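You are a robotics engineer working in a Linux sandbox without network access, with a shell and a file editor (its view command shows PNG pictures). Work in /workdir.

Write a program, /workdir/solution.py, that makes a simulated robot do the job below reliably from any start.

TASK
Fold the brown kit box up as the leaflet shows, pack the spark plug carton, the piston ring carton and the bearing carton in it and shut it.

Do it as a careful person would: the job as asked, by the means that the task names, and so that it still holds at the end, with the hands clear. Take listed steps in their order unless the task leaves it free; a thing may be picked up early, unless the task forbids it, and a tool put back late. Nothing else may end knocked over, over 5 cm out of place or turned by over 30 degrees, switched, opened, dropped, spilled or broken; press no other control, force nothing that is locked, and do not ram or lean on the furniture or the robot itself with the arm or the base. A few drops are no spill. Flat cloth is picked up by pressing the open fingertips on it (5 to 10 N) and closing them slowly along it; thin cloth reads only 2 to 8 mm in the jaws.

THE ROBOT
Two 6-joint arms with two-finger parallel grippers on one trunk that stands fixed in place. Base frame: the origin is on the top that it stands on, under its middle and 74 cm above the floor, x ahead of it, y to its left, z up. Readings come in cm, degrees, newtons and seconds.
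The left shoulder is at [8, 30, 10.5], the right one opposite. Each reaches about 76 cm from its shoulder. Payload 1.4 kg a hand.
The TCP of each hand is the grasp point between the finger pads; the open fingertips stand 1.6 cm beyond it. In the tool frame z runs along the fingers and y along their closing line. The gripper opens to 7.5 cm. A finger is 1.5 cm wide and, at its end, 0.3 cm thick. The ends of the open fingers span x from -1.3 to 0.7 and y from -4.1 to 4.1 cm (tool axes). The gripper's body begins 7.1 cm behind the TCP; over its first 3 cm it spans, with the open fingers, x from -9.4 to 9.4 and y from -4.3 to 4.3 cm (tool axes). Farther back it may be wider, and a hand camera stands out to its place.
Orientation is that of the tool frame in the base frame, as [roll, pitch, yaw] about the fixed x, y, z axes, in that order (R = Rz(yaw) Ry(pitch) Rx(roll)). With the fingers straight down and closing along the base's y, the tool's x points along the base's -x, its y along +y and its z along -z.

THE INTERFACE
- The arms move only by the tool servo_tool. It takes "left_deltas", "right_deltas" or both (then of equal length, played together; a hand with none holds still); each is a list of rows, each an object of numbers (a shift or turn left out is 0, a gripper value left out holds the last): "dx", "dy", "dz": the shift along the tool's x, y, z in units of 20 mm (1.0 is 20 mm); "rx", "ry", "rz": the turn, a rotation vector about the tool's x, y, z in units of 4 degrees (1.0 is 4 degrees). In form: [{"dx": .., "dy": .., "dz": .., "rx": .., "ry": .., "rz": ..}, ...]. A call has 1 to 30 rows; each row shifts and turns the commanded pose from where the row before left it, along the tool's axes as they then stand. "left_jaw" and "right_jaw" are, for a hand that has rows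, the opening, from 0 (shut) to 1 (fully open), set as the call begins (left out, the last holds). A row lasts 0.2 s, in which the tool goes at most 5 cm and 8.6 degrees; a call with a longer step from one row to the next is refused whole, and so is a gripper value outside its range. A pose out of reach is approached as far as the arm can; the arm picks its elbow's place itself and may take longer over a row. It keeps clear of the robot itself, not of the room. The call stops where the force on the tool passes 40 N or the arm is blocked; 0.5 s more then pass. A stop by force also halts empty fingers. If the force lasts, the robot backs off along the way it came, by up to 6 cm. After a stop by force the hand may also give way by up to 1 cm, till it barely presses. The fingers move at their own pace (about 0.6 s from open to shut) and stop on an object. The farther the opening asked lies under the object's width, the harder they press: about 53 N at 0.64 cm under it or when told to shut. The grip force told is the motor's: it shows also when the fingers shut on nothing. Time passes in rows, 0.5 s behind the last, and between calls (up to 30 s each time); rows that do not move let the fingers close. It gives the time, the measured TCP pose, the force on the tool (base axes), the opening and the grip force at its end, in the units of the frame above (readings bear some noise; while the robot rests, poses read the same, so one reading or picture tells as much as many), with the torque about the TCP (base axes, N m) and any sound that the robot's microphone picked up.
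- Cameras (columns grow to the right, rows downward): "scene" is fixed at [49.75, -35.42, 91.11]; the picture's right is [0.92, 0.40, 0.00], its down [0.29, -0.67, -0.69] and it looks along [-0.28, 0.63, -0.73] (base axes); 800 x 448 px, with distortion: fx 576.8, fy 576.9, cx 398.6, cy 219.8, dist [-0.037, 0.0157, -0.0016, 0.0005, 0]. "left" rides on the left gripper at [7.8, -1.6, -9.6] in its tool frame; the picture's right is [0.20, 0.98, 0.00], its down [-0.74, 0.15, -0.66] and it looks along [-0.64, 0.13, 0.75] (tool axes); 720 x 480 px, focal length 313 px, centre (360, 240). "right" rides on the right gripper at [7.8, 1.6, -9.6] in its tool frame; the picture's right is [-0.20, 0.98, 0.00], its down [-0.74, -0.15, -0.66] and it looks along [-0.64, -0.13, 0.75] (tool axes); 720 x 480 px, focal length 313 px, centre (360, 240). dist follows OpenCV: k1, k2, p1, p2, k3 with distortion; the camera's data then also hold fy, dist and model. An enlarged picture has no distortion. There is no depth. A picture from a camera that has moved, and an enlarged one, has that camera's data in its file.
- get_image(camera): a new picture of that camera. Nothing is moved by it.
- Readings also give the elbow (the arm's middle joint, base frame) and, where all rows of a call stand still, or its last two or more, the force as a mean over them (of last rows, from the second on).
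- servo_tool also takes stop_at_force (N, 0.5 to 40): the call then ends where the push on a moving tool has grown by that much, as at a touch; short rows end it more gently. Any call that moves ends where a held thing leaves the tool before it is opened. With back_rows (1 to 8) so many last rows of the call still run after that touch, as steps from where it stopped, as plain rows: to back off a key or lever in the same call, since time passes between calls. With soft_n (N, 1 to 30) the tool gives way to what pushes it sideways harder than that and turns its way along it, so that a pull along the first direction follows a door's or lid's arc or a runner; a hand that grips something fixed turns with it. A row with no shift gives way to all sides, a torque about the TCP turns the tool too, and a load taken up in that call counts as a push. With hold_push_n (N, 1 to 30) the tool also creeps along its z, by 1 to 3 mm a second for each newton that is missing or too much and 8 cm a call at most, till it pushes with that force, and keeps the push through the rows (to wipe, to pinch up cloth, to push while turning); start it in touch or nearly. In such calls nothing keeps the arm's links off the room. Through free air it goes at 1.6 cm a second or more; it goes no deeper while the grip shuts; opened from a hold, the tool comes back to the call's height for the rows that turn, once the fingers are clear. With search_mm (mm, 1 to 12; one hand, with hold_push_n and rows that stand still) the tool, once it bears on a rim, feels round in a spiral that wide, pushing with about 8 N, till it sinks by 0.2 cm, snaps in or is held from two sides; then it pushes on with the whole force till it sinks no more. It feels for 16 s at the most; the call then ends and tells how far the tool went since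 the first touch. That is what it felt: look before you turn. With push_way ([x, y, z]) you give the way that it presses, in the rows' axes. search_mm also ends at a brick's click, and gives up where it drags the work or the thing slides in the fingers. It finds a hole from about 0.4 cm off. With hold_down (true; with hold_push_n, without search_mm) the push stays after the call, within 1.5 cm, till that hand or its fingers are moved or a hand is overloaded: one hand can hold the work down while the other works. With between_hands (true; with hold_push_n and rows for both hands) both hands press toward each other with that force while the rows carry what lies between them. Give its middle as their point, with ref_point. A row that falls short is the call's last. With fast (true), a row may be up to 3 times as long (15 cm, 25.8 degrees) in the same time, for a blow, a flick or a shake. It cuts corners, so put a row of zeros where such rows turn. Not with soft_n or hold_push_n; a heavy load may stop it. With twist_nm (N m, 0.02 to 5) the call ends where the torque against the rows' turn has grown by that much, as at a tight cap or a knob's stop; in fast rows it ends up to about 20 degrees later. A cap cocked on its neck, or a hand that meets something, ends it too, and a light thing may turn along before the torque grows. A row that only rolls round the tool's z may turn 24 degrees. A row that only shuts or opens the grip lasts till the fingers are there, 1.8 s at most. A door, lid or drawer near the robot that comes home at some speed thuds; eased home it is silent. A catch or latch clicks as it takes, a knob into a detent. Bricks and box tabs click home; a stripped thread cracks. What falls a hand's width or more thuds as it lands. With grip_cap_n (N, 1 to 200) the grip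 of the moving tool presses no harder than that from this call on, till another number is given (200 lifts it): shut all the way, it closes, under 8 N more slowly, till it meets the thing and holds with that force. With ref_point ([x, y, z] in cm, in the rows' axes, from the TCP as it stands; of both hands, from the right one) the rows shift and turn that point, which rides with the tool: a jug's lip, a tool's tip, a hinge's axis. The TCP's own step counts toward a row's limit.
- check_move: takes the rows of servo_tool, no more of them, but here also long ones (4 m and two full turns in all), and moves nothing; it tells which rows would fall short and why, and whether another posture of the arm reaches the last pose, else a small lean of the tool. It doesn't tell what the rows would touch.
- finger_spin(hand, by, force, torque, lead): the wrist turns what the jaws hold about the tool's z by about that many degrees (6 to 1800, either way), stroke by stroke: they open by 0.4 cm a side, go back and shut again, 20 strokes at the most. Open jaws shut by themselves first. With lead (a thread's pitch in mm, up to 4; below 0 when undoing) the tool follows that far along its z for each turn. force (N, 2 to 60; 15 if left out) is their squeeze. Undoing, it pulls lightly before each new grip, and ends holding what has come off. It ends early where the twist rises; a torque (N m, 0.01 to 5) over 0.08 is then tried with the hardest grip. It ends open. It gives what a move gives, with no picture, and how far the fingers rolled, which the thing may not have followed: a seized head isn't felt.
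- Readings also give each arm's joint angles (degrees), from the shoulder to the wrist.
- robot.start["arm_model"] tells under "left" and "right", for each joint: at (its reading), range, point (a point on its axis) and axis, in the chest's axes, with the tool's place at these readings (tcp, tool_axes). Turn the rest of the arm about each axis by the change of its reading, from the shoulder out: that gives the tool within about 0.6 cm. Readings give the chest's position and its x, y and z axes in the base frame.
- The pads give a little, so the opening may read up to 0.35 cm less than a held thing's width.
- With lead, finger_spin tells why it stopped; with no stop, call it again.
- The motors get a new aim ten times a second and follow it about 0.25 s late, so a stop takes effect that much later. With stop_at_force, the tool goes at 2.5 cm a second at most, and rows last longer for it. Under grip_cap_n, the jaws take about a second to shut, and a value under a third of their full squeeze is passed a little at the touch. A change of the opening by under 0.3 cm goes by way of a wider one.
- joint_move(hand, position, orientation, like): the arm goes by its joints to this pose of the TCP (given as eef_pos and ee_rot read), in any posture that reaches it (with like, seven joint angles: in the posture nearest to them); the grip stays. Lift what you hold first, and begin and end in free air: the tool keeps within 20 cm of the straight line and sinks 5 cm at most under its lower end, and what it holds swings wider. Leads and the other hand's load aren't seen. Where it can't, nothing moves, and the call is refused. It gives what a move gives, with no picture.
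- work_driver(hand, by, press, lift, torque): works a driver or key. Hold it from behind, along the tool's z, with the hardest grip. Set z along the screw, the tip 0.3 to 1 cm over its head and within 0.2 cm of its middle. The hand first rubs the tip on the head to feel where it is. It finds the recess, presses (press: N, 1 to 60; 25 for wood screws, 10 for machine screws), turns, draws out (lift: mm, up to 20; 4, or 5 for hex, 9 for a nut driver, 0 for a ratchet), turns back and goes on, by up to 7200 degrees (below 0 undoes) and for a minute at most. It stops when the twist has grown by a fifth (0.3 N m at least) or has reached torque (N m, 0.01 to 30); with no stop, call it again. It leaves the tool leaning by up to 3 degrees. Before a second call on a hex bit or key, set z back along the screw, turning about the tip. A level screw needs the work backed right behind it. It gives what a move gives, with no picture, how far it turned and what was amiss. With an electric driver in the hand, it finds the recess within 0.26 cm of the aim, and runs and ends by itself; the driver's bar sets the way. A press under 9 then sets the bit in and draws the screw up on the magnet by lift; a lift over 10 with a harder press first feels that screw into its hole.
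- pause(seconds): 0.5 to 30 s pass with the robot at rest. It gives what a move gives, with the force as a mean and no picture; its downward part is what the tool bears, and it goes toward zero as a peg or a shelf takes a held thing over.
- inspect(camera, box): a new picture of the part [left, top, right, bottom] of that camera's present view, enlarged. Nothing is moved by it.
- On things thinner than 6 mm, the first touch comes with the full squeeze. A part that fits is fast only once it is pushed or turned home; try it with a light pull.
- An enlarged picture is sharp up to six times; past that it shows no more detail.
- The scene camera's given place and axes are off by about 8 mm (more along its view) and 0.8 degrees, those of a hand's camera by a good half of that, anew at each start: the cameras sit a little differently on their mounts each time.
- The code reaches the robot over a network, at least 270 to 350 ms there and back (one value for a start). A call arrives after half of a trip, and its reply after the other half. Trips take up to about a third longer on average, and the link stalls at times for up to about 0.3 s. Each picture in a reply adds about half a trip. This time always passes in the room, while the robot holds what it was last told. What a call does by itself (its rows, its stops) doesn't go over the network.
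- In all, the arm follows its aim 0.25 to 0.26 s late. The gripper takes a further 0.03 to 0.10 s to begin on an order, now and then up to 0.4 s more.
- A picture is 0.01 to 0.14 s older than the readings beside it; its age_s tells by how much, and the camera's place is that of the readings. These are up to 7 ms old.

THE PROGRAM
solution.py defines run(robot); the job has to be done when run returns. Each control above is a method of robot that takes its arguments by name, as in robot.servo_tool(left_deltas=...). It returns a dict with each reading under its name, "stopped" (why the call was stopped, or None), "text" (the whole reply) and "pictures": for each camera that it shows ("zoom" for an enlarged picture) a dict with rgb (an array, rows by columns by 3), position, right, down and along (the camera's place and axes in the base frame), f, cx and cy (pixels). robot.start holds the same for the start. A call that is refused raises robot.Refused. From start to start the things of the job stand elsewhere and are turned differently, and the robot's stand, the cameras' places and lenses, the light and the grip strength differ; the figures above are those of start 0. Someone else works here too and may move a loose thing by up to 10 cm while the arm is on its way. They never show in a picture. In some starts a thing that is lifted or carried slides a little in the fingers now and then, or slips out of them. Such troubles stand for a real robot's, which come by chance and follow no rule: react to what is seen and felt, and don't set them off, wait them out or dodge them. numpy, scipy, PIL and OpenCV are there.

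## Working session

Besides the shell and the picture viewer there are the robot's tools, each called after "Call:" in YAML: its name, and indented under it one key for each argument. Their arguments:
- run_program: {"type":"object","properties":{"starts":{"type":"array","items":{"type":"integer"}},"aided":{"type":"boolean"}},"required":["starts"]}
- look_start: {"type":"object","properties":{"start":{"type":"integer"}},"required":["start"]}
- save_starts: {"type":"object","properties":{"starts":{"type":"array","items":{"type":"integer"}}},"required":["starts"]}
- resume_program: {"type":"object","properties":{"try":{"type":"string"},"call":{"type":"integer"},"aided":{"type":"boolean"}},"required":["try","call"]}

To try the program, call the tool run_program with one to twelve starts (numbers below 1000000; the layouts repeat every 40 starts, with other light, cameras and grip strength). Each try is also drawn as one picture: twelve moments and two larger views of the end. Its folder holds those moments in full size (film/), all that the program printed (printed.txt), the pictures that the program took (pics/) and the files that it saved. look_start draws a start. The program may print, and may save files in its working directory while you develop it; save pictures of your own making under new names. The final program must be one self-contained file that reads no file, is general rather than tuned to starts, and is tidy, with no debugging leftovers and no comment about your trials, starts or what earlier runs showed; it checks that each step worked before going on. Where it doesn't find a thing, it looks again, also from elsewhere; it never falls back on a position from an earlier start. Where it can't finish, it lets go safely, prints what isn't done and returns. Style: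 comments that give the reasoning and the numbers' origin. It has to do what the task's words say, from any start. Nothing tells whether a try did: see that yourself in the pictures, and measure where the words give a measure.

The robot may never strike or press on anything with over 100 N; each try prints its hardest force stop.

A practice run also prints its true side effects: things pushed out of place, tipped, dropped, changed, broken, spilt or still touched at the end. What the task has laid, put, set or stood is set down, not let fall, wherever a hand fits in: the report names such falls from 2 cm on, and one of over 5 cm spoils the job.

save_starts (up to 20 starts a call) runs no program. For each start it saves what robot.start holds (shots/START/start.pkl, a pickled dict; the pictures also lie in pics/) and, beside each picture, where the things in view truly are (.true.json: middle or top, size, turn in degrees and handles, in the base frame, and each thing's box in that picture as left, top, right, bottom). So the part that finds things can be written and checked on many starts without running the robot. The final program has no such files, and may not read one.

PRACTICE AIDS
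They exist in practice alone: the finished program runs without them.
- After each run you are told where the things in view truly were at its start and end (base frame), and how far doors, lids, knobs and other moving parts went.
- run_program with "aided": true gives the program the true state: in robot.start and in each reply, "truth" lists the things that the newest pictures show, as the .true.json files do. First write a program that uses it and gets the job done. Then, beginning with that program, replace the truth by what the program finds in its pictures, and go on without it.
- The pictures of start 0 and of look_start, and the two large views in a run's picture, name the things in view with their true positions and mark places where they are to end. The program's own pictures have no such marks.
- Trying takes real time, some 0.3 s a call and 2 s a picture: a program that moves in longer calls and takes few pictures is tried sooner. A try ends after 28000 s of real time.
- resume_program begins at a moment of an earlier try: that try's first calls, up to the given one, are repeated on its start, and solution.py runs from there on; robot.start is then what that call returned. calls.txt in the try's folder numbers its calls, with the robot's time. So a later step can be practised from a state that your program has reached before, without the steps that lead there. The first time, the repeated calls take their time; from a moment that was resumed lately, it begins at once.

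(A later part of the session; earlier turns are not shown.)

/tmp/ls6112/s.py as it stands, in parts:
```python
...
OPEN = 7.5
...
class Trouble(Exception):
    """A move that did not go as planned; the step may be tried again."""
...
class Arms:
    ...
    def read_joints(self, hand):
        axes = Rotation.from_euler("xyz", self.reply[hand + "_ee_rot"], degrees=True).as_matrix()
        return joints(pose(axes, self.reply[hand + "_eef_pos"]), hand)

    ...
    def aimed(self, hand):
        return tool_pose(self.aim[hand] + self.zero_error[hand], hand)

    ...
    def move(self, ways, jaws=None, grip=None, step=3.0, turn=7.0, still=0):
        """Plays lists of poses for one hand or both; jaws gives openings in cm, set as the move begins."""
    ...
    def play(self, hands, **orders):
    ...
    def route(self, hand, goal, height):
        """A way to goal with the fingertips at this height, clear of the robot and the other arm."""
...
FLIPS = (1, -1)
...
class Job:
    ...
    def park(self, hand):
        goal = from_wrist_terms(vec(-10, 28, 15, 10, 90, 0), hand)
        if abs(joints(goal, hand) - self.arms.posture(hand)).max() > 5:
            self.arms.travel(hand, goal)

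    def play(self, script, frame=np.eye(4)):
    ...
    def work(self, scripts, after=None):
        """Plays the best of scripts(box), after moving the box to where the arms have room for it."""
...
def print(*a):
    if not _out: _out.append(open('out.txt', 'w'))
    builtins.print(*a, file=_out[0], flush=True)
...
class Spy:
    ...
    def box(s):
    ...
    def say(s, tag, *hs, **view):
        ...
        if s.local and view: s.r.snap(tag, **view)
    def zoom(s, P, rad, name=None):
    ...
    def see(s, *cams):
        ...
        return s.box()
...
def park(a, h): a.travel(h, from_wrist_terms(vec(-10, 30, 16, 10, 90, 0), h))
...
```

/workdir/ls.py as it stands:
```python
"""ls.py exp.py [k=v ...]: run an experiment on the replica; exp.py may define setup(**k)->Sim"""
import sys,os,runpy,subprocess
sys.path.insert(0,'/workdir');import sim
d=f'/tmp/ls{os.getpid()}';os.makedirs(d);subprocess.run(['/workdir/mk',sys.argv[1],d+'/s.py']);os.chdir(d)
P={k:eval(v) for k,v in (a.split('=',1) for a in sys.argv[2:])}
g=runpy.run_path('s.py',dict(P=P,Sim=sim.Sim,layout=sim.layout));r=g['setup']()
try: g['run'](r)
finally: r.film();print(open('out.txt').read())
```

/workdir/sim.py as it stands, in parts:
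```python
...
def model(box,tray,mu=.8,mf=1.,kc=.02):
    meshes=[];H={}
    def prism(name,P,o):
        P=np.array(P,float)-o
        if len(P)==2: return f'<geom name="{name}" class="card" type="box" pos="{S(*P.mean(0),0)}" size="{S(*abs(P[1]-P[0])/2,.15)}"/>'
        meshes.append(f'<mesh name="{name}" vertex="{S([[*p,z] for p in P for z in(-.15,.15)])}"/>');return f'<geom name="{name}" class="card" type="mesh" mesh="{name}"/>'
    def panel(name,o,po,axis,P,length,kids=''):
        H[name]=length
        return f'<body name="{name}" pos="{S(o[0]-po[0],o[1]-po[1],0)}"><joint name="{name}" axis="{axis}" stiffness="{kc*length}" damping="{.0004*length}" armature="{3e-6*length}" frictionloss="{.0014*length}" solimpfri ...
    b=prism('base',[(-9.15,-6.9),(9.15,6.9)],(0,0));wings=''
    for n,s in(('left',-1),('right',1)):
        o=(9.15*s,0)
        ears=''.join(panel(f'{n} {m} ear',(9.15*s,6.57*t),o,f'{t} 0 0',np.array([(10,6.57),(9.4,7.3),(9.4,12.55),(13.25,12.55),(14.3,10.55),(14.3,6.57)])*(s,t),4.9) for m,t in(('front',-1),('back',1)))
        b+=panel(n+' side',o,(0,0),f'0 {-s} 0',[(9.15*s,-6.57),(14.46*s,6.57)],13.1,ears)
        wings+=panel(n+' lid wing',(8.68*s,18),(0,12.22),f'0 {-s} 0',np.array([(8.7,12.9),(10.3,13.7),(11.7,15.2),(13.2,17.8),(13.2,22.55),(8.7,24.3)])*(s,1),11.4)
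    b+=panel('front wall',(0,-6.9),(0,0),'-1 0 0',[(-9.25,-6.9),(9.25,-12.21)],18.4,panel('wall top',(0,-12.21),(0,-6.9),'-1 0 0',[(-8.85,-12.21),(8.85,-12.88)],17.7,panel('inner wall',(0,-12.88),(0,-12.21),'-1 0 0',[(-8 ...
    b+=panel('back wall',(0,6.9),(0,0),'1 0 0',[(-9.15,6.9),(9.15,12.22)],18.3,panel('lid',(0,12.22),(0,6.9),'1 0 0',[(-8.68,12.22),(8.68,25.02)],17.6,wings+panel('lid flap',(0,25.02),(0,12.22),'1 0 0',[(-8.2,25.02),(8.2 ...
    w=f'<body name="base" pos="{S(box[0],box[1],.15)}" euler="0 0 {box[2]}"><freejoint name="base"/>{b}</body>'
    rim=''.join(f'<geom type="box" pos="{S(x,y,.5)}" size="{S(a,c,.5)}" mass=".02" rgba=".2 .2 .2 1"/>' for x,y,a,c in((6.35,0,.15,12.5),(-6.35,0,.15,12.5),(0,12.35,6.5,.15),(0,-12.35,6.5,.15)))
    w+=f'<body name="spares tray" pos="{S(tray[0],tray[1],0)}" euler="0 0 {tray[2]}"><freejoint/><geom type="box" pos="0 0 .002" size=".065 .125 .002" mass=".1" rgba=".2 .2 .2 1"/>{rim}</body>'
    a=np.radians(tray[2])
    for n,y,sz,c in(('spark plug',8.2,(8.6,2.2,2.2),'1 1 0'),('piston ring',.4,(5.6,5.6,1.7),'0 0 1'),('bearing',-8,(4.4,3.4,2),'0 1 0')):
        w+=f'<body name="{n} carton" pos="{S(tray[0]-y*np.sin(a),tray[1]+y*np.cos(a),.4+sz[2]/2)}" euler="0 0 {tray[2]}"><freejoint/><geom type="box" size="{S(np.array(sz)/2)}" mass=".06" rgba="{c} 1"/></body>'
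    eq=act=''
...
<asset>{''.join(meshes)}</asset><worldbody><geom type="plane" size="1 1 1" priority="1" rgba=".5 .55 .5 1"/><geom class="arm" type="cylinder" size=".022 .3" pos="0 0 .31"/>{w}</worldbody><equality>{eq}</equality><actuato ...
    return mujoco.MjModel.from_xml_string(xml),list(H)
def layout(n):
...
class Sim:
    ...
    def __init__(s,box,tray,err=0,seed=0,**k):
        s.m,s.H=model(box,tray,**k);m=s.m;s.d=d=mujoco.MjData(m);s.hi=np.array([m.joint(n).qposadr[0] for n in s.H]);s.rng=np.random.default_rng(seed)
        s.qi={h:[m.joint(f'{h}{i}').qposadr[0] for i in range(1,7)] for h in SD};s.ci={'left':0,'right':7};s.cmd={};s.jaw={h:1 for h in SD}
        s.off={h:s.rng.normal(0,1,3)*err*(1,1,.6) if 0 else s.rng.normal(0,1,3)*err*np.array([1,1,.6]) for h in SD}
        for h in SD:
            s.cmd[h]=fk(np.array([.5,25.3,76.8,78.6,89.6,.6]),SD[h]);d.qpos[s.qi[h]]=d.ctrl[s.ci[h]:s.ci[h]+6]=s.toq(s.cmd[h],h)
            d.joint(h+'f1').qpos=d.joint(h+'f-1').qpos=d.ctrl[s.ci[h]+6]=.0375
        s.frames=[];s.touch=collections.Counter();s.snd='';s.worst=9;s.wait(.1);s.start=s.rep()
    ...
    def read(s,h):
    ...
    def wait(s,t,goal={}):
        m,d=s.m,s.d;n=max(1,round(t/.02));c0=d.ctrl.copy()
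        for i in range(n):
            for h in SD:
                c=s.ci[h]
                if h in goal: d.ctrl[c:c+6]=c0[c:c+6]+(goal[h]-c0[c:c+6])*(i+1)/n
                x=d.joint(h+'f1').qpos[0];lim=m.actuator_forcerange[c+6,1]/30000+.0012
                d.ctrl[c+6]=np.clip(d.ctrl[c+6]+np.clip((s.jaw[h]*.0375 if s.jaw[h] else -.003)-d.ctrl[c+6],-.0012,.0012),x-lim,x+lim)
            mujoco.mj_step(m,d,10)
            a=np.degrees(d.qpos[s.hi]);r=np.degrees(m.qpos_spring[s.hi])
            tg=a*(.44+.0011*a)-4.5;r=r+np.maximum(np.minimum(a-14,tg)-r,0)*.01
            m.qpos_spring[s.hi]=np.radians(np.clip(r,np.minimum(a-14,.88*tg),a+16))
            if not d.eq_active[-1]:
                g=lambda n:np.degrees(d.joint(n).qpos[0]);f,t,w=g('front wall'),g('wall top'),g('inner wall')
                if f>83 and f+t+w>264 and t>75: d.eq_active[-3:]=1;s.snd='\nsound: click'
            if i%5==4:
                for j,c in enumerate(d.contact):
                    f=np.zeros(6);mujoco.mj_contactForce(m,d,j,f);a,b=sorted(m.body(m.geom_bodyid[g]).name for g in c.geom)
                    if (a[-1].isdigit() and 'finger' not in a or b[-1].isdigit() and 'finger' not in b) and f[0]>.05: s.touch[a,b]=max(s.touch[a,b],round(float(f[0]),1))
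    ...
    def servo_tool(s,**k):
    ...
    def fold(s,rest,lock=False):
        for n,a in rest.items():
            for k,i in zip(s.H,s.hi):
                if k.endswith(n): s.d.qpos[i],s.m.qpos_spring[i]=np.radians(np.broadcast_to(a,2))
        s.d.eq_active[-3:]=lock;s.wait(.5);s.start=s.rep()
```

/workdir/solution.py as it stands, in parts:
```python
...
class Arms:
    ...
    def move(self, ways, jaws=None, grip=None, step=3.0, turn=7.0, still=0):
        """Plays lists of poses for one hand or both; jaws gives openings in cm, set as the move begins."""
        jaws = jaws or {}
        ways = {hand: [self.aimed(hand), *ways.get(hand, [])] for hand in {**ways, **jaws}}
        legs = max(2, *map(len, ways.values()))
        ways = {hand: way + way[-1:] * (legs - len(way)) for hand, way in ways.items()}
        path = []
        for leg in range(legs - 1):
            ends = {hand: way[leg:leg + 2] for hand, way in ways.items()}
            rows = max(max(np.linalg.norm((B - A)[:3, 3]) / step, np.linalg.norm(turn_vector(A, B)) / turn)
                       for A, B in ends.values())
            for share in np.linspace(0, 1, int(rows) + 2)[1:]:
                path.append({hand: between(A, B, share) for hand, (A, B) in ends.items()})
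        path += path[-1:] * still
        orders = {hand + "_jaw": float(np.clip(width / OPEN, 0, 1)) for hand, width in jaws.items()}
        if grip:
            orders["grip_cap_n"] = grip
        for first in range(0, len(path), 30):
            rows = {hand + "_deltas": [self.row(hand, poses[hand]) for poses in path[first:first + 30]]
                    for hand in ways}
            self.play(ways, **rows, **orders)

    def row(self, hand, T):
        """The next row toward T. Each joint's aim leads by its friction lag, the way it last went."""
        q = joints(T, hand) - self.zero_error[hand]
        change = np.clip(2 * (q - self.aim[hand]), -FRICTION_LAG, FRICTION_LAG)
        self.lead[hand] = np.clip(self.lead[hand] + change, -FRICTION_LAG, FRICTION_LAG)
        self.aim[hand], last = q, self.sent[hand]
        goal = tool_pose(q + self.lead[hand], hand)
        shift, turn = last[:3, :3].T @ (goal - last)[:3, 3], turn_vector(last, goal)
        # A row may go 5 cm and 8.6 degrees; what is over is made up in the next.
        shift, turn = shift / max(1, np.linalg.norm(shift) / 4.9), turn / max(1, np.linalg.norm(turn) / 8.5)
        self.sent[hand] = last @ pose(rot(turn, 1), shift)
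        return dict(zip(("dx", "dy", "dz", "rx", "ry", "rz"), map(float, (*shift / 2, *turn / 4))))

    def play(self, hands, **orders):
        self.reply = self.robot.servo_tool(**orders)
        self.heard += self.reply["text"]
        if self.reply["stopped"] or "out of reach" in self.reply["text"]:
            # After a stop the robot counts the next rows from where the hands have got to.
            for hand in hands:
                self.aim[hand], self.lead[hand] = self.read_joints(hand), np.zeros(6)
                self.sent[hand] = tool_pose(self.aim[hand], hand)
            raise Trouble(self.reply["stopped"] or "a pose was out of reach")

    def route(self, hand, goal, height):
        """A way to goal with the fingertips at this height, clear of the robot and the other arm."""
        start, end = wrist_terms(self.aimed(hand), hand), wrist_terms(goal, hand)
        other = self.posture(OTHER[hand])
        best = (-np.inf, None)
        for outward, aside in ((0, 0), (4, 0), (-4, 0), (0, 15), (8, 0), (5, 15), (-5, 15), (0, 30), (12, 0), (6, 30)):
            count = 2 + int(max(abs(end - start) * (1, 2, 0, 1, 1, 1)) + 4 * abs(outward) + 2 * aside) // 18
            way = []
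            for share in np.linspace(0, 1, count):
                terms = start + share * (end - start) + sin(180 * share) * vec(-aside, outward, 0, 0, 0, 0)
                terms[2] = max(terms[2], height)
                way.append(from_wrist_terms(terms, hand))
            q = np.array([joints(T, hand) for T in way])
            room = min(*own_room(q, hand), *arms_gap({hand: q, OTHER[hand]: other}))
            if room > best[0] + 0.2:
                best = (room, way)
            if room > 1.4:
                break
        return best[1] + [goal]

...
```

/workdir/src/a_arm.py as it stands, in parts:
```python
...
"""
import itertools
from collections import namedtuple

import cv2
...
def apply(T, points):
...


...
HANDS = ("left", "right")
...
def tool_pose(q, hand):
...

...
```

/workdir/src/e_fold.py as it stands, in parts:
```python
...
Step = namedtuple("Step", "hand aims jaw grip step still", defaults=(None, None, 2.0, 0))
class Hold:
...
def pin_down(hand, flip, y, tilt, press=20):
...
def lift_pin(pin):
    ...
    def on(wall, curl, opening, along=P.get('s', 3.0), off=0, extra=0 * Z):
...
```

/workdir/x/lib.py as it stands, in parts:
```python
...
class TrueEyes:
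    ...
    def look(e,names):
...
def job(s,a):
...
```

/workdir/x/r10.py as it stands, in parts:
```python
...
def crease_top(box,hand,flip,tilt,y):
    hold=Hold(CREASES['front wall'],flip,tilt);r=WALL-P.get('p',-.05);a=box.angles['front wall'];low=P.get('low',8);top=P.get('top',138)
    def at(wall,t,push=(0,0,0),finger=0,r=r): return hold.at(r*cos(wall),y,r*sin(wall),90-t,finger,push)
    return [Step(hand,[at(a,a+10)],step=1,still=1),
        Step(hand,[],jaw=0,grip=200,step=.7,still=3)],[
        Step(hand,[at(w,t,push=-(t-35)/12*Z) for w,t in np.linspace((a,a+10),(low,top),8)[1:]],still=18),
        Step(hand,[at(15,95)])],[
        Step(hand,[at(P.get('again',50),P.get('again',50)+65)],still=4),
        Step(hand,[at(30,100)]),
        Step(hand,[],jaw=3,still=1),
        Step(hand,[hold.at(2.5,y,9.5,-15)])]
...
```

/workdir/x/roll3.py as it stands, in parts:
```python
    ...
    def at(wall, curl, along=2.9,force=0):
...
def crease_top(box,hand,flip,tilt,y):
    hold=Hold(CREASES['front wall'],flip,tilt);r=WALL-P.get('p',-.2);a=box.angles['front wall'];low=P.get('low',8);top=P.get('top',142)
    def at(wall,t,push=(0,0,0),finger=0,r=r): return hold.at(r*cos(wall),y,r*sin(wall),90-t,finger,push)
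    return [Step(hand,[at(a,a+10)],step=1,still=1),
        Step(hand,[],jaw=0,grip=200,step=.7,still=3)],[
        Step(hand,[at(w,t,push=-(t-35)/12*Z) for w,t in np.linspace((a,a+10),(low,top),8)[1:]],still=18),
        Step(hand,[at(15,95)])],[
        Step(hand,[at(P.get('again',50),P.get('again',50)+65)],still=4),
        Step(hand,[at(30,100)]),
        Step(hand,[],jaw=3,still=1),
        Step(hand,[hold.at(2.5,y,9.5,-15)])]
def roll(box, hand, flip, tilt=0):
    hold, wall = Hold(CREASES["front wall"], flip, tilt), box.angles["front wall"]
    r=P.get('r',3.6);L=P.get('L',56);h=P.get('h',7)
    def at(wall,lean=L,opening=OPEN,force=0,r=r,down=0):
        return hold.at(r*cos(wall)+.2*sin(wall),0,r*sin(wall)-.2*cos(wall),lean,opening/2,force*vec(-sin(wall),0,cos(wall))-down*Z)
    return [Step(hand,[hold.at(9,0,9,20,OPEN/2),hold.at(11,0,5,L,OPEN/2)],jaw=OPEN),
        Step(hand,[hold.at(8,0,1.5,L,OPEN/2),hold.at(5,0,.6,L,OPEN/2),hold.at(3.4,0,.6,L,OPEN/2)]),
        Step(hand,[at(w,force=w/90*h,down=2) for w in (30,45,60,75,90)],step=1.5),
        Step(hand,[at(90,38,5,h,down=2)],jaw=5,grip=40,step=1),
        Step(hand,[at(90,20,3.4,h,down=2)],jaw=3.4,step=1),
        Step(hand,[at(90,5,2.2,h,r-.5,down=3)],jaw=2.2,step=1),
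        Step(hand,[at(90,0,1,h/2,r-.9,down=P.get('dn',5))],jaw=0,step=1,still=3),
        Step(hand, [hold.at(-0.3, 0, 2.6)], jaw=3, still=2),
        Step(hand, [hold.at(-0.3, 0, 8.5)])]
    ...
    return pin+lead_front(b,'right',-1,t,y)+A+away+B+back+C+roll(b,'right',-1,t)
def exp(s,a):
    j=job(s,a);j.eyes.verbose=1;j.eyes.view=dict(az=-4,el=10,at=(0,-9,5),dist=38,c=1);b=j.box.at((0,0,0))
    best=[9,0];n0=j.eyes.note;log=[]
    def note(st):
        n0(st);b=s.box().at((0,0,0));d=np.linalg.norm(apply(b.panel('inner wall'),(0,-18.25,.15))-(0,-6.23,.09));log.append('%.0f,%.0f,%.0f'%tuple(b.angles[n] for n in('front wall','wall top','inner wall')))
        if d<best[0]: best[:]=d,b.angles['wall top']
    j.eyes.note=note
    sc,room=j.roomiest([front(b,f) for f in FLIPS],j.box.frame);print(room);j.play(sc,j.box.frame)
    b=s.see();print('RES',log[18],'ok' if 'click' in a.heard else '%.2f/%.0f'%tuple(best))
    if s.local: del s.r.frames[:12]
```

```bash
cd /workdir && ls runs/040_start15/pics; python3 - <<'E'
import pickle,cv2,numpy as np
L=pickle.load(open('runs/040_start15/log.pkl','rb'))
ims=[L[i]['pics']['left']['rgb'][...,::-1] for i in (5,7)]
cv2.imwrite('v/a.png',np.hstack(ims))
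for k,t in L[7]['truth'].items(): print(k,{a:t[a] for a in t if a not in('name','box','moves','shut_open')})
print(L[6]['read'])
E
```

```text
352_scene.json
352_scene.png
353_left.json
353_left.png
354_right.json
354_right.png
356_left.json
356_left.png
358_left.json
358_left.png
360_left.json
360_left.png
362_left.json
362_left.png
366_scene.json
366_scene.png
367_scene.json
367_scene.png
368_zoom.json
368_zoom.png
brown kit box {'centre': [20.0, -6.3, 0.2], 'size': [18.3, 13.8, 0.3], 'yaw': 20.0, 'tilt': 0, 'foot_top_z': [0.0, 0.3]}
spark plug carton {'centre': [26.0, 55.6, 1.5], 'size': [8.6, 2.2, 2.2], 'yaw': 18.0, 'tilt': 0, 'foot_top_z': [0.4, 2.6]}
inside {'top': [19.9, -6.1, 0.3], 'size': [15.6, 10.1], 'yaw': 20.0}
piston ring carton {'centre': [28.4, 48.2, 1.3], 'size': [5.6, 5.6, 1.7], 'yaw': 18.0, 'tilt': 0, 'foot_top_z': [0.4, 2.1]}
bearing carton {'centre': [30.9, 40.2, 1.4], 'size': [4.4, 3.4, 2.0], 'yaw': 18.0, 'tilt': 0, 'foot_top_z': [0.4, 2.4]}
wall top {'centre': [22.2, -12.4, 5.4], 'axis': [-0.94, -0.34, 0.0], 'pivot': [22.3, -12.8, 5.5], 'now': 98.4}
front wall {'centre': [22.3, -12.8, 2.8], 'axis': [-0.94, -0.34, 0.0], 'pivot': [22.3, -12.8, 0.2], 'now': 90.3}
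inner wall {'centre': [21.7, -11.2, 2.9], 'handles': [[21.5, -10.6, 1.3]], 'axis': [-0.94, -0.34, 0.0], 'pivot': [22.1, -12.1, 5.3], 'now': 58.9}
back wall {'centre': [16.8, 2.7, 0.2], 'axis': [0.94, 0.34, 0.0], 'pivot': [17.7, 0.2, 0.2], 'now': 0.0}
right back ear {'centre': [23.5, 2.3, 2.7], 'handles': [[21.3, 1.8, 2.3]], 'axis': [-0.02, -0.01, 1.0], 'pivot': [26.3, 2.9, 2.9], 'now': 82.6}
left back ear {'centre': [11.7, -1.8, 2.8], 'handles': [[13.7, -0.7, 1.7]], 'axis': [0.0, 0.0, -1.0], 'pivot': [9.2, -3.2, 2.9], 'now': 80.7}
right side {'centre': [28.5, -3.3, 2.8], 'axis': [0.34, -0.94, 0.0], 'pivot': [28.6, -3.2, 0.2], 'now': 91.2}
left side {'centre': [11.4, -9.4, 2.8], 'axis': [-0.34, 0.94, 0.0], 'pivot': [11.4, -9.4, 0.2], 'now': 90.3}
lid {'centre': [13.7, 11.2, 0.2], 'axis': [0.94, 0.34, 0.0], 'pivot': [15.9, 5.2, 0.2], 'now': -0.0}
right lid wing {'centre': [23.7, 15.1, 0.2], 'handles': [[24.9, 16.9, 0.2]], 'axis': [0.34, -0.94, 0.0], 'pivot': [21.9, 14.2, 0.2], 'now': 0.5}
left lid wing {'centre': [3.6, 8.0, 0.2], 'handles': [[1.5, 8.6, 0.2]], 'axis': [-0.34, 0.94, 0.0], 'pivot': [5.5, 8.3, 0.2], 'now': 0.5}
{'stopped': None, 'clock': 612.2, 'left_eef_pos': [19.23, -4.02, 2.41], 'left_ee_rot': [178.2, 35.8, 111.1], 'left_contact_force': [-0.1, 2.2, 3.9], 'left_mean force': [-0.24, 1.68, 3.44], 'left_ft_torque': [-0.02, -0.02, 0.02], 'left_opening': 0.5, 'left_grasp_force': 0.8, 'left_joint angles': [69.7, 4.4, 0.0, 128.7, 11.1, 92.3, 0.7], 'left_elbow': [7.42, 26.19, 36.81], 'right_eef_pos': [22.84, -11.28, 5.51], 'right_ee_rot': [176.1, 12.2, -164.0], 'right_contact_force': [0.8, -5.9, 12.9], 'right_mean force': [1.29, -6.47, 13.28], 'right_ft_torque': [0.2, 0.17, 0.04], 'right_opening': 1.51, 'right_grasp_force': 33.1, 'right_joint angles': [44.9, -5.6, 0.0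, 125.2, 47.9, 92.4, 28.1], 'right_elbow': [5.6, -30.4, 36.81], "right joints allow a turn about the tool's z of": [90.0, -30.0], 'chest position': [-0.0, 0.0, 10.5], 'chest axes': [[1.0, 0.0, 0.0001], [0.0, 1.0, 0.0], [-0.0001, 0.0, 1.0]]}
```

View /workdir/v/a.png

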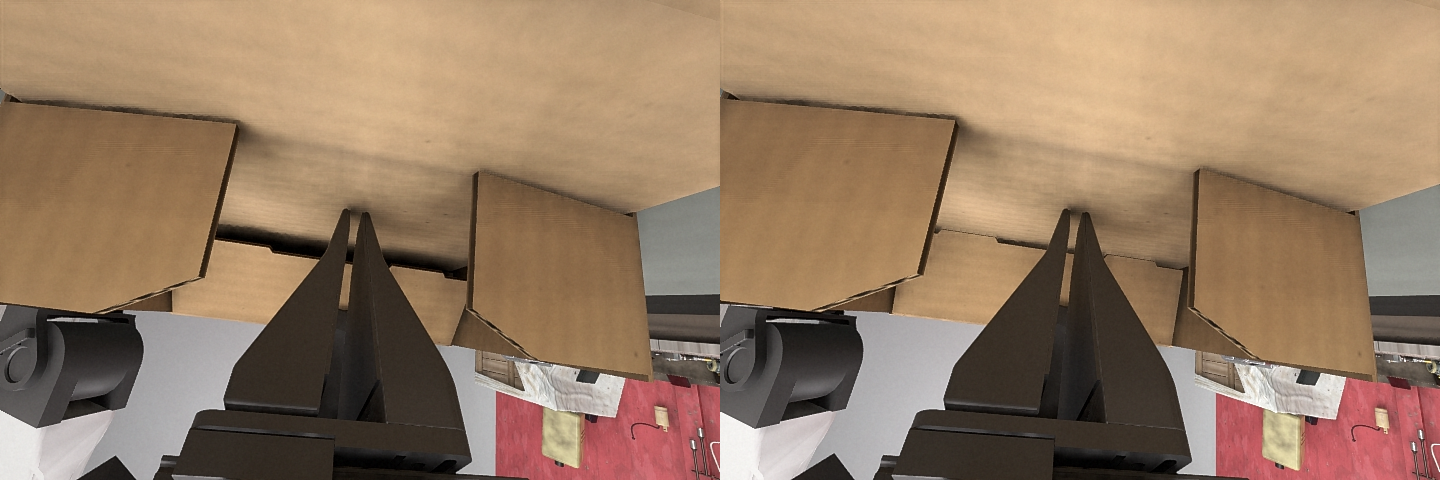

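```bash
cd /workdir && python3 - <<'E'
s=open('sim.py').read()
s=s.replace("(-8.55,-17.95)],7.)))","(-8.55,-17.95)],17.6,''.join(prism(f'tab{k}',[(3.3*k,-17.95),(6.75*k,-18.25)],(0,-12.88)) for k in(1,-1)))))")
s=s.replace("b=prism('base',[(-9.15,-6.9),(9.15,6.9)],(0,0))","b=''.join(prism(f'base{i}',P,(0,0)) for i,P in enumerate(([(-9.15,-6.03),(9.15,6.9)],[(-9.15,-6.9),(9.15,-6.48)])))")
a=s.index("            tg=a*");b=s.index("            if not d.eq_active[-1]")
s=s[:a]+"""            s.peak=np.maximum(s.peak,abs(a));el=19+.32*np.maximum(s.peak,28);Ty=s.kc*.575*np.array([s.len[n] for n in s.H])*(1+.25*np.clip((70-s.peak)/40,0,1))
            r=r+np.maximum(a-el-r,0)*.01;r=np.where(a>-12,np.clip(r,a-el*1.15,np.maximum(a+16,0)),np.minimum(r,a+28))
            m.qpos_spring[s.hi]=np.radians(r);m.jnt_stiffness[s.ji]=Ty/np.radians(el)
"""+s[b:]
s=s.replace('frictionloss="{.0014*length}"','frictionloss="{.048*kc*length}"').replace("from_xml_string(xml),list(H)","from_xml_string(xml),H")
s=s.replace("s.m,s.H=model(box,tray,**k);m=s.m;","s.m,s.len=model(box,tray,**k);s.H=list(s.len);s.kc=k.get('kc',.02);s.peak=np.zeros(len(s.H));m=s.m;s.ji=[m.joint(n).id for n in s.H];")
s=s.replace("np.radians(np.broadcast_to(a,2))\n","np.radians(np.broadcast_to(a,2));s.peak[s.H.index(k)]=(abs(np.ravel(a)[-1])+19)/.68\n")
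s=s.replace("if not d.eq_active[-1]:","if not s.__dict__.get('clicked'):").replace("f+t+w>264 and t>75: d.eq_active[-3:]=1;","f+t+w>267 and t>78: s.clicked=1;")
open('sim.py','w').write(s)
s=open('x/roll3.py').read()
a=s.index("        Step(hand,[at(90,5,2.2");b=s.index("        Step(hand, [hold.at(-0.3, 0, 2.6)], jaw=3")
s=s[:a]+"""        Step(hand,[at(90,5,3.4,h,r-.5,down=3),at(90,0,3.4,h,P.get('deep',1.0),down=6)],step=1),
        Step(hand,[at(90,0,1,h/2,1.0,down=P.get('dn',0))],jaw=0,grip=200,step=1,still=3),
"""+s[b:]
s=s.replace("P.get('p',-.2)","P.get('p',-.05)").replace("P.get('top',142)","P.get('top',138)")
open('x/roll3.py','w').write(s)
E
python3 ls.py x/roll3.py | ./fl | tail -27
```

```text
8  r[-2.2,-12.1,6.1] F[-0.4,1.3,-1.2] o-0.01 | [26.6,-9.0,0.2] 3  lfe=88 ls=87 rfe=88 rs=87 iw=16 wt=3 fw=43 {iw/A: 31.4, iw/B: 18.9}
9  r[-2.0,-12.1,6.2] F[0.2,-0.5,-0.9] o3.5 | [26.7,-9.0,0.1] 3  lfe=88 ls=87 rfe=88 rs=87 iw=16 wt=3 fw=36 {}
10  r[-1.8,-10.3,3.3] F[0.5,1.7,3.1] o3.5 | [26.7,-9.0,0.1] 3  lfe=88 ls=87 rfe=88 rs=87 iw=17 wt=3 fw=36 {}
11  r[-1.7,-10.2,3.4] F[0.4,0.7,2.9] o0.29 | [26.7,-9.0,0.1] 3  lfe=88 ls=87 rfe=88 rs=87 fw=45 {fw/A: 10.4, fw/B: 9.3, A/wt: 6.0, B/wt: 10.4, iw/A: 25.5, iw/B: 22.6}
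12  r[-0.6,16.3,8.6] F[2.0,-4.4,1.9] o0.5 | [26.5,-8.9,0.2] 4  lfe=88 ls=87 rfe=88 rs=87 fw=45 {fw/A: 10.6, fw/B: 9.0, A/wt: 6.9, B/wt: 10.8, iw/A: 25.0, iw/B: 22.4}
14  r[-1.8,-11.9,1.9] F[1.5,2.1,17.3] o0.34 | [26.5,-7.6,0.4] 5 2 lfe=89 ls=88 rfe=88 rs=86 iw=28 wt=96 fw=16 bw=-4 {lfe/A: 20.1, A/wt: 46.8, B/wt: 17.1, iw/A: 2.4, iw/B: 30.5}
15  r[-1.8,-12.1,2.1] F[3.2,3.7,4.6] o0.29 | [27.0,-8.1,0.2] 4 1 lfe=88 ls=86 rfe=88 rs=86 iw=15 wt=65 fw=16 {A/wt: 37.6, B/wt: 19.9, iw/A: 4.6, iw/B: 22.8}
16  r[-0.9,5.6,8.1] F[-1.8,4.8,-1.9] o0.5 | [26.8,-7.9,0.2] 5 1 lfe=88 ls=86 rfe=88 rs=86 iw=15 wt=65 fw=16 {A/wt: 37.8, B/wt: 19.6, iw/A: 4.6, iw/B: 22.9}
17  r[-1.0,3.0,0.6] F[2.0,-0.1,28.5] o0.5 | [26.8,-7.9,0.1] 5  lfe=88 ls=86 rfe=88 rs=86 iw=15 wt=65 fw=15 {A/wt: 37.5, B/wt: 19.8, iw/A: 4.5, iw/B: 23.0}
18  r[-1.7,-10.6,4.4] F[-3.4,-6.0,-2.0] o0.29 | [26.7,-7.9,0.1] 5  lfe=88 ls=86 rfe=88 rs=86 iw=12 wt=60 fw=44 {A/wt: 33.6, B/wt: 18.3, iw/A: 8.6, iw/B: 23.8}
19  r[-1.8,-11.6,3.3] F[2.0,4.7,3.3] o0.29 | [26.7,-7.9,0.1] 5  lfe=88 ls=86 rfe=88 rs=86 iw=12 wt=59 fw=29 {A/wt: 34.3, B/wt: 18.7, iw/A: 7.9, iw/B: 23.6}
20  r[-1.9,-11.4,3.2] F[1.6,3.2,2.6] o3.0 | [26.6,-7.9,0.1] 5  lfe=88 ls=86 rfe=88 rs=86 iw=16 wt=48 fw=29 {}
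21  r[-1.8,-9.2,9.7] F[-2.8,-5.1,-3.0] o3.0 | [26.7,-7.9,0.1] 5  lfe=88 ls=86 rfe=88 rs=86 iw=18 wt=48 fw=29 {}
22  r[-0.1,-16.0,8.0] F[-2.2,6.0,-2.3] o7.5 | [26.7,-7.9,0.1] 5  lfe=88 ls=86 rfe=88 rs=86 iw=18 wt=48 fw=29 {}
23  r[-0.3,-8.3,4.0] F[4.4,-7.8,1.0] o7.5 | [26.7,-7.9,0.1] 5  lfe=88 ls=86 rfe=88 rs=86 iw=18 wt=48 fw=29 {}
24  r[-0.1,-5.5,6.6] F[4.9,-13.9,2.5] o7.5 | [26.6,-7.8,0.1] 5  lfe=89 ls=86 rfe=89 rs=86 iw=18 wt=48 fw=80 {fw/B: 7.8}
25  r[-0.1,-5.2,5.2] F[0.9,-6.2,-5.3] o5.02 | [26.6,-7.6,0.1] 4  lfe=93 ls=86 rfe=92 rs=87 iw=22 wt=54 fw=90 {lfe/wt: 0.7, rfe/wt: 0.8, fw/B: 3.1, iw/A: 1.5}
26  r[-0.1,-5.5,4.6] F[-4.7,-10.9,0.7] o3.43 | [26.6,-7.6,0.1] 4  lfe=94 ls=87 rfe=93 rs=87 iw=37 wt=68 fw=91 {fw/lfe: 1.5, lfe/wt: 11.1, fw/rfe: 2.4, rfe/wt: 9.7, fw/B: 4.4, iw/A: 5.2}
  ! 27 [TIGHT right row 2 q[ 36.   1. 122.  42.  86.  32.] joint,reach,own [11.6 21.5 13.4] apart 0.1]
27  r[-0.0,-5.3,3.0] F[-3.5,-12.0,21.3] o3.46 | [26.6,-7.6,0.1] 4  lfe=94 ls=87 rfe=93 rs=88 iw=67 wt=70 fw=90 {fw/lfe: 1.5, lfe/wt: 50.7, iw/lfe: 25.7, fw/rfe: 2.1, rfe/wt: 12.8, iw/rfe: 2.4, fw/B: 9.1, iw/A: 7.8}
  ! 28 [sound: click]
28  r[-0.0,-6.7,2.7] F[-1.3,-0.3,11.3] o0.87 | [26.6,-7.6,0.1] 4  lfe=90 ls=90 rfe=90 rs=90 iw=88 wt=92 fw=89 {lfe/wt: 4.7, iw/lfe: 10.3, rfe/wt: 5.1, iw/rfe: 9.8, fw/B: 41.5, iw/A: 43.6}
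29  r[0.1,-6.9,3.0] F[-2.2,0.7,-2.9] o3.0 | [26.6,-7.6,0.1] 4  lfe=90 ls=90 rfe=90 rs=90 iw=88 wt=92 fw=90 {base/iw: 3.1, fw/lfe: 1.2, lfe/wt: 2.0, iw/lfe: 0.9, rfe/wt: 2.4, iw/rfe: 1.1}
30  r[0.4,-6.7,8.9] F[-1.3,1.1,-3.0] o3.0 | [26.6,-7.6,0.1] 4  lfe=90 ls=90 rfe=90 rs=90 iw=88 wt=91 fw=90 {base/iw: 3.1, fw/lfe: 1.3, lfe/wt: 2.0, iw/lfe: 0.9, rfe/wt: 2.4, iw/rfe: 1.1}
RES 29,48,18 ok
clock 61.44000000002912
```

```bash
cd /workdir && python3 - <<'E'
import pickle
L=pickle.load(open('runs/039_start15/log.pkl','rb'))
for i in(0,1,99,101): print(i,L[i]['read']['left_contact_force'],L[i]['read']['left_eef_pos'])
L=pickle.load(open('runs/040_start15/log.pkl','rb'))
for i in(0,4,6): print(i,L[i]['read']['left_contact_force'],L[i]['read']['left_eef_pos'])
L=pickle.load(open('runs/038_start15/log.pkl','rb'))
for i in(0,4,6,27): print(i,L[i]['read']['left_contact_force'],L[i]['read']['left_eef_pos'])
E
```

```text
0 [-0.9, 0.3, 24.6] [23.04, 0.05, 1.25]
1 [-0.9, 1.9, -0.7] [19.97, 5.41, 3.85]
99 [-0.4, 2.8, 24.2] [18.92, -3.35, 1.48]
101 [-0.6, -0.1, 1.1] [19.43, -4.55, 2.54]
0 [-0.1, -0.1, 0.6] [19.44, -4.53, 2.52]
4 [-0.9, 2.1, 4.7] [19.28, -4.19, 2.43]
6 [-0.1, 2.2, 3.9] [19.23, -4.02, 2.41]
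0 [-0.9, 0.3, 24.6] [23.04, 0.05, 1.25]
4 [-1.4, -1.2, 26.0] [23.05, 0.05, 1.25]
6 [-0.6, 0.8, 25.0] [23.05, 0.05, 1.25]
27 [-0.4, 0.4, 25.1] [23.03, 0.03, 1.23]
```

```bash
cd /workdir && python3 - <<'E'
s=open('src/c_rig.py').read()
a=s.index("        for first in range(0, len(path), 30):");b=s.index("    def row(")
s=s[:a]+'''        while path:
            rows = {hand + "_deltas": [self.row(hand, poses[hand]) for poses in path[:30]] for hand in ways}
            self.reply = self.robot.servo_tool(**rows, **orders)
            self.heard += self.reply["text"]
            stopped = self.reply["stopped"] or "out of reach" in self.reply["text"] and "a pose was out of reach"
            path = path[self.carry_on(stopped, ways) if stopped else 30:]

    def carry_on(self, stopped, moving):
        """Any stop lets both hands go slack where they are. Card that folds in the jaws can pass for a thing
        that left them; then the resting hand takes up its load again and the move goes on. Gives the rows done."""
        resting = {hand: [self.aimed(hand)] for hand in HANDS if hand not in moving}
        for hand in HANDS:
            self.aim[hand], self.lead[hand] = self.read_joints(hand), np.zeros(6)
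            self.sent[hand] = tool_pose(self.aim[hand], hand)
        if "left the tool" not in stopped:
            raise Trouble(stopped)
        if resting:
            self.move(resting)
        row = re.search(r"row (\\d+)", stopped)
        return int(row[1]) - 1 if row else 30

'''+s[b:]
a=s.index("    def play(self, hands");b=s.index("    def route(")
s=s[:a]+s[b:]
open('src/c_rig.py','w').write(s)
s=open('src/a_arm.py').read().replace("import itertools\n","import itertools\nimport re\n");open('src/a_arm.py','w').write(s)
s=open('x/roll3.py').read()
s=s[:s.index('def exp')]+'''def exp(s,a):
    j=job(s,a);k=[0]
    def note(st):
        k[0]+=1
        if k[0]>3: s.see('left');s.say('st%d'%k[0],st.hand)
    j.eyes.note=note
    j.work(lambda b:[p+roll(b,'right',-1,t)+lift_pin(p) for t in(0,10) for f in FLIPS for p in[pin_down('left',f,4.5,-35,22)]]);j.park('left');j.park('right');j.look('inner wall','wall top');s.zoom(apply(j.box.frame,(0,0,4)),18,'z')
'''
open('x/r11.py','w').write(s)
E
./mk x/r11.py; tail -1 runs/040_start15/calls.txt
```

```text
315 626.6 s inspect
```

Call:
resume_program:
  try: "040_start15"
  call: 315
  aided: true

```text
start 15: the program ran to its end; ended at 668 s after 29 calls; force stops 0; side effects: kit tray was pushed out of place; picture: runs/041_start15/film.png
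truly, at the start (base frame, cm): brown kit box middle [27.0, -10.2, 0.2], turned 138.0 degrees; spark plug carton middle [29.8, 34.4, 1.5], turned 13.0 degrees; brown kit box inside top [26.8, -10.3, 0.3], turned 138.0 degrees; piston ring carton middle [31.6, 26.9, 1.3], turned 13.0 degrees; bearing carton middle [33.6, 18.7, 1.4], turned 13.0 degrees; spares tray middle [31.7, 26.5, 0.5], turned 13.0 degrees; brown kit box left back ear middle [29.3, -25.2, 0.2], turned to 0.0 degrees (shut 90.0, open 0.0); brown kit box left side middle [35.7, -18.2, 0.2], turned to -0.0 degrees (shut 90.0, open 0.0); brown kit box left lid wing middle [22.1, -31.4, 0.2], turned to 0.0 degrees (shut 90.0, open 0.0); brown kit box left front ear middle [42.1, -11.1, 0.2], turned to -0.0 degrees (shut 90.0, open 0.0); brown kit box back wall middle [20.5, -17.3, 0.2], turned to -0.0 degrees (shut 90.0, open 0.0); brown kit box lid middle [14.4, -24.0, 0.2], turned to 0.0 degrees (shut 90.0, open 0.0); brown kit box front wall middle [33.4, -3.1, 0.2], turned to -0.0 degrees (shut 90.0, open 0.0); brown kit box inner wall middle [37.4, 1.3, 0.2], turned to 0.0 degrees (shut 90.0, open 0.0); brown kit box right front ear middle [24.6, 4.7, 0.2], turned to -0.0 degrees (shut 90.0, open 0.0); brown kit box wall top middle [35.4, -0.9, 0.2], turned to -0.0 degrees (shut 90.0, open 0.0)
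truly, at the end (base frame, cm): brown kit box middle [19.8, -6.1, 0.2], turned 19.0 degrees; spark plug carton middle [26.0, 55.6, 1.5], turned 18.0 degrees; brown kit box inside top [19.8, -5.9, 0.3], turned 19.0 degrees; piston ring carton middle [28.4, 48.2, 1.3], turned 18.0 degrees; bearing carton middle [30.9, 40.2, 1.4], turned 18.0 degrees; spares tray middle [28.5, 47.9, 0.5], turned 18.0 degrees; brown kit box wall top middle [22.0, -12.3, 5.5], turned to 80.6 degrees (shut 90.0, open 0.0); brown kit box right lid wing middle [23.6, 15.3, 0.2], turned to 0.5 degrees (shut 90.0, open 0.0); brown kit box front wall middle [22.1, -12.6, 2.8], turned to 89.5 degrees (shut 90.0, open 0.0); brown kit box right front ear middle [27.9, -10.3, 2.8], turned to 89.6 degrees (shut 90.0, open 0.0); brown kit box inner wall middle [21.9, -12.0, 3.0], turned to 98.6 degrees (shut 90.0, open 0.0); brown kit box left front ear middle [16.1, -14.4, 2.8], turned to 89.6 degrees (shut 90.0, open 0.0); brown kit box lid flap middle [10.8, 19.6, 0.2], turned to 0.0 degrees (shut 90.0, open 0.0); brown kit box right side middle [28.4, -3.1, 2.8], turned to 90.8 degrees (shut 90.0, open 0.0); brown kit box lid middle [13.7, 11.5, 0.2], turned to -0.1 degrees (shut 90.0, open 0.0); brown kit box right back ear middle [23.4, 2.5, 2.8], turned to 82.6 degrees (shut 90.0, open 0.0)
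truly, parts that move: brown kit box left back ear turns from 90 (shut) to 0 (open) degrees: 0 at the start, 0 to 80.7 on the way, 80.6 at the end; brown kit box left side turns from 90 (shut) to 0 (open) degrees: -0 at the start, -0 to 90.3 on the way, 89.3 at the end; brown kit box left lid wing turns from 90 (shut) to 0 (open) degrees: 0 at the start, 0 to 0 on the way, 0 at the end; brown kit box left front ear turns from 90 (shut) to 0 (open) degrees: -0 at the start, -0 to 93.5 on the way, 89.6 at the end; brown kit box back wall turns from 90 (shut) to 0 (open) degrees: -0 at the start, -0 to 0.2 on the way, 0.1 at the end; brown kit box lid turns from 90 (shut) to 0 (open) degrees: 0 at the start, -0.1 to 0 on the way, -0.1 at the end; brown kit box front wall turns from 90 (shut) to 0 (open) degrees: -0 at the start, -0 to 90.6 on the way, 89.5 at the end; brown kit box inner wall turns from 90 (shut) to 0 (open) degrees: 0 at the start, 0 to 108.9 on the way, 98.6 at the end
```

```bash
cd /workdir && ./pr | ./fl | sed 's/ c\[[^]]*\]//'
```

```text
3 look | [19.8,-6.2,0.2] 19.0  wt=63 fw=52 lfe=89 rfe=90 ls=89 rs=91 iw=30 
8 st4 r r[0.8,-8.4,3.9] F[1.4,-1.7,0.1] o7.51 | [19.8,-6.2,0.1] 19.0  wt=64 fw=60 iw=30 rfe=90 lfe=89 ls=89 rs=91 
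10 st5 r r[0.4,-5.1,7.2] F[0.7,-9.2,3.1] o7.51 | [19.8,-6.2,0.1] 19.0  wt=63 iw=30 fw=90 rfe=92 lfe=91 ls=89 rs=91 
12 st6 r r[0.5,-5.1,5.5] F[0.3,-7.3,0.4] o5.04 | [19.8,-6.2,0.1] 19.0  wt=63 iw=30 fw=90 rfe=93 lfe=93 ls=89 rs=91 
14 st7 r r[0.4,-5.5,4.6] F[-2.3,-7.6,2.1] o3.42 | [19.8,-6.1,0.1] 19.0  wt=75 iw=33 fw=91 rfe=94 lfe=94 ls=89 rs=91 
16 st8 r r[0.6,-5.3,1.4] F[1.8,-7.0,9.2] o3.46 | [19.8,-6.1,0.1] 19.0  iw=52 fw=90 wt=97 rfe=92 lfe=92 rs=91 ls=90 
18 st9 r r[0.6,-6.6,1.5] F[1.7,-2.3,1.0] o0.85 | [19.8,-6.1,0.1] 19.0  fw=90 iw=109 wt=71 rfe=90 lfe=90 ls=89 rs=91 
  ! 19 [heard: click, click]
20 st10 r r[0.5,-6.9,2.8] F[-0.1,0.1,-1.2] o3.04 | [19.8,-6.1,0.1] 19.0  wt=80 iw=99 fw=90 rfe=90 lfe=90 ls=89 rs=91 
22 st11 r r[0.5,-6.9,8.7] F[0.3,-0.5,-2.2] o3.04 | [19.8,-6.1,0.1] 19.0  wt=80 iw=99 fw=90 rfe=90 lfe=90 ls=89 rs=91 
24 st12 l r[0.1,4.0,8.3] F[-0.3,0.4,-1.1] o0.5 | [19.8,-6.1,0.2] 19.0  wt=81 iw=99 fw=90 rfe=90 lfe=90 ls=89 rs=91 
27 look | [19.8,-6.1,0.2] 19.0  wt=81 fw=90 lfe=90 rfe=90 rs=91 iw=99 
clock 666.5
```

View /workdir/runs/041_start15/z.png

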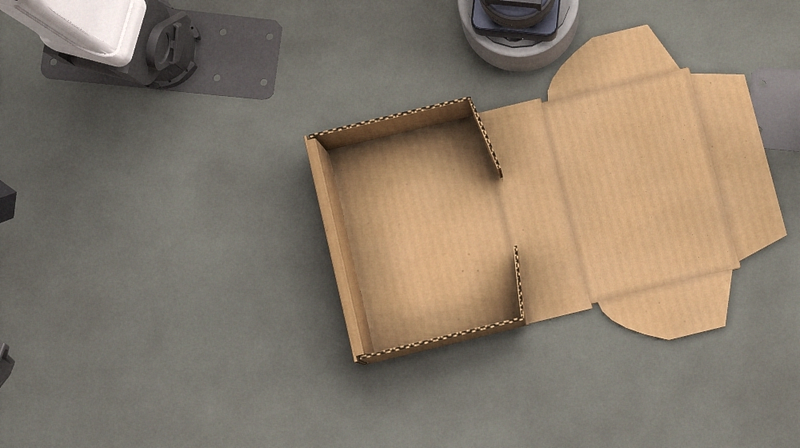

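```bash
cd /workdir
tail -1 runs/041_start15/calls.txt; ls pics old | head -40; grep -l zoom runs/00*/pics/* 2>/dev/null | head; ls runs/003_start4/pics runs/004_start17/pics | head -30
```

```text
344 667.7 s inspect
old:

pics:
runs/006_start17/pics/006_right.png
runs/003_start4/pics:
000_left.json
000_left.png
000_right.json
000_right.png
000_scene.json
000_scene.png
001_zoom.json
001_zoom.png
002_zoom.json
002_zoom.png
003_zoom.json
003_zoom.png
004_zoom.json
004_zoom.png
005_zoom.json
005_zoom.png
006_zoom.json
006_zoom.png
007_zoom.json
007_zoom.png
008_zoom.json
008_zoom.png
010_zoom.json
010_zoom.png

runs/004_start17/pics:
000_left.json
000_left.png
000_right.json
```

```bash
cd /workdir && cat mont.py | head -12; python3 mont.py 4 0.4 runs/003_start4/pics/*zoom.png runs/004_start17/pics/*zoom.png
```

```text
import sys,cv2,numpy as np,glob
# mont.py cols scale files...   (files relative to newest run if not found)
cols=int(sys.argv[1]);sc=float(sys.argv[2]);fs=[]
last=sorted(glob.glob('/workdir/runs/*'))[-1]
for f in sys.argv[3:]: fs+=sorted(glob.glob(f)) or sorted(glob.glob(last+'/'+f))
ims=[cv2.resize(cv2.imread(f),None,fx=sc,fy=sc,interpolation=cv2.INTER_AREA) for f in fs]
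h=max(i.shape[0] for i in ims);w=max(i.shape[1] for i in ims)
o=np.zeros((h*((len(ims)+cols-1)//cols),w*cols,3),'u1')
for k,i in enumerate(ims):
    cv2.putText(i,fs[k].split('/')[-1][:-4],(3,14),0,.5,(0,255,255),1)
    o[k//cols*h:k//cols*h+i.shape[0],k%cols*w:k%cols*w+i.shape[1]]=i
cv2.imwrite('/workdir/v/a.png',o)
```

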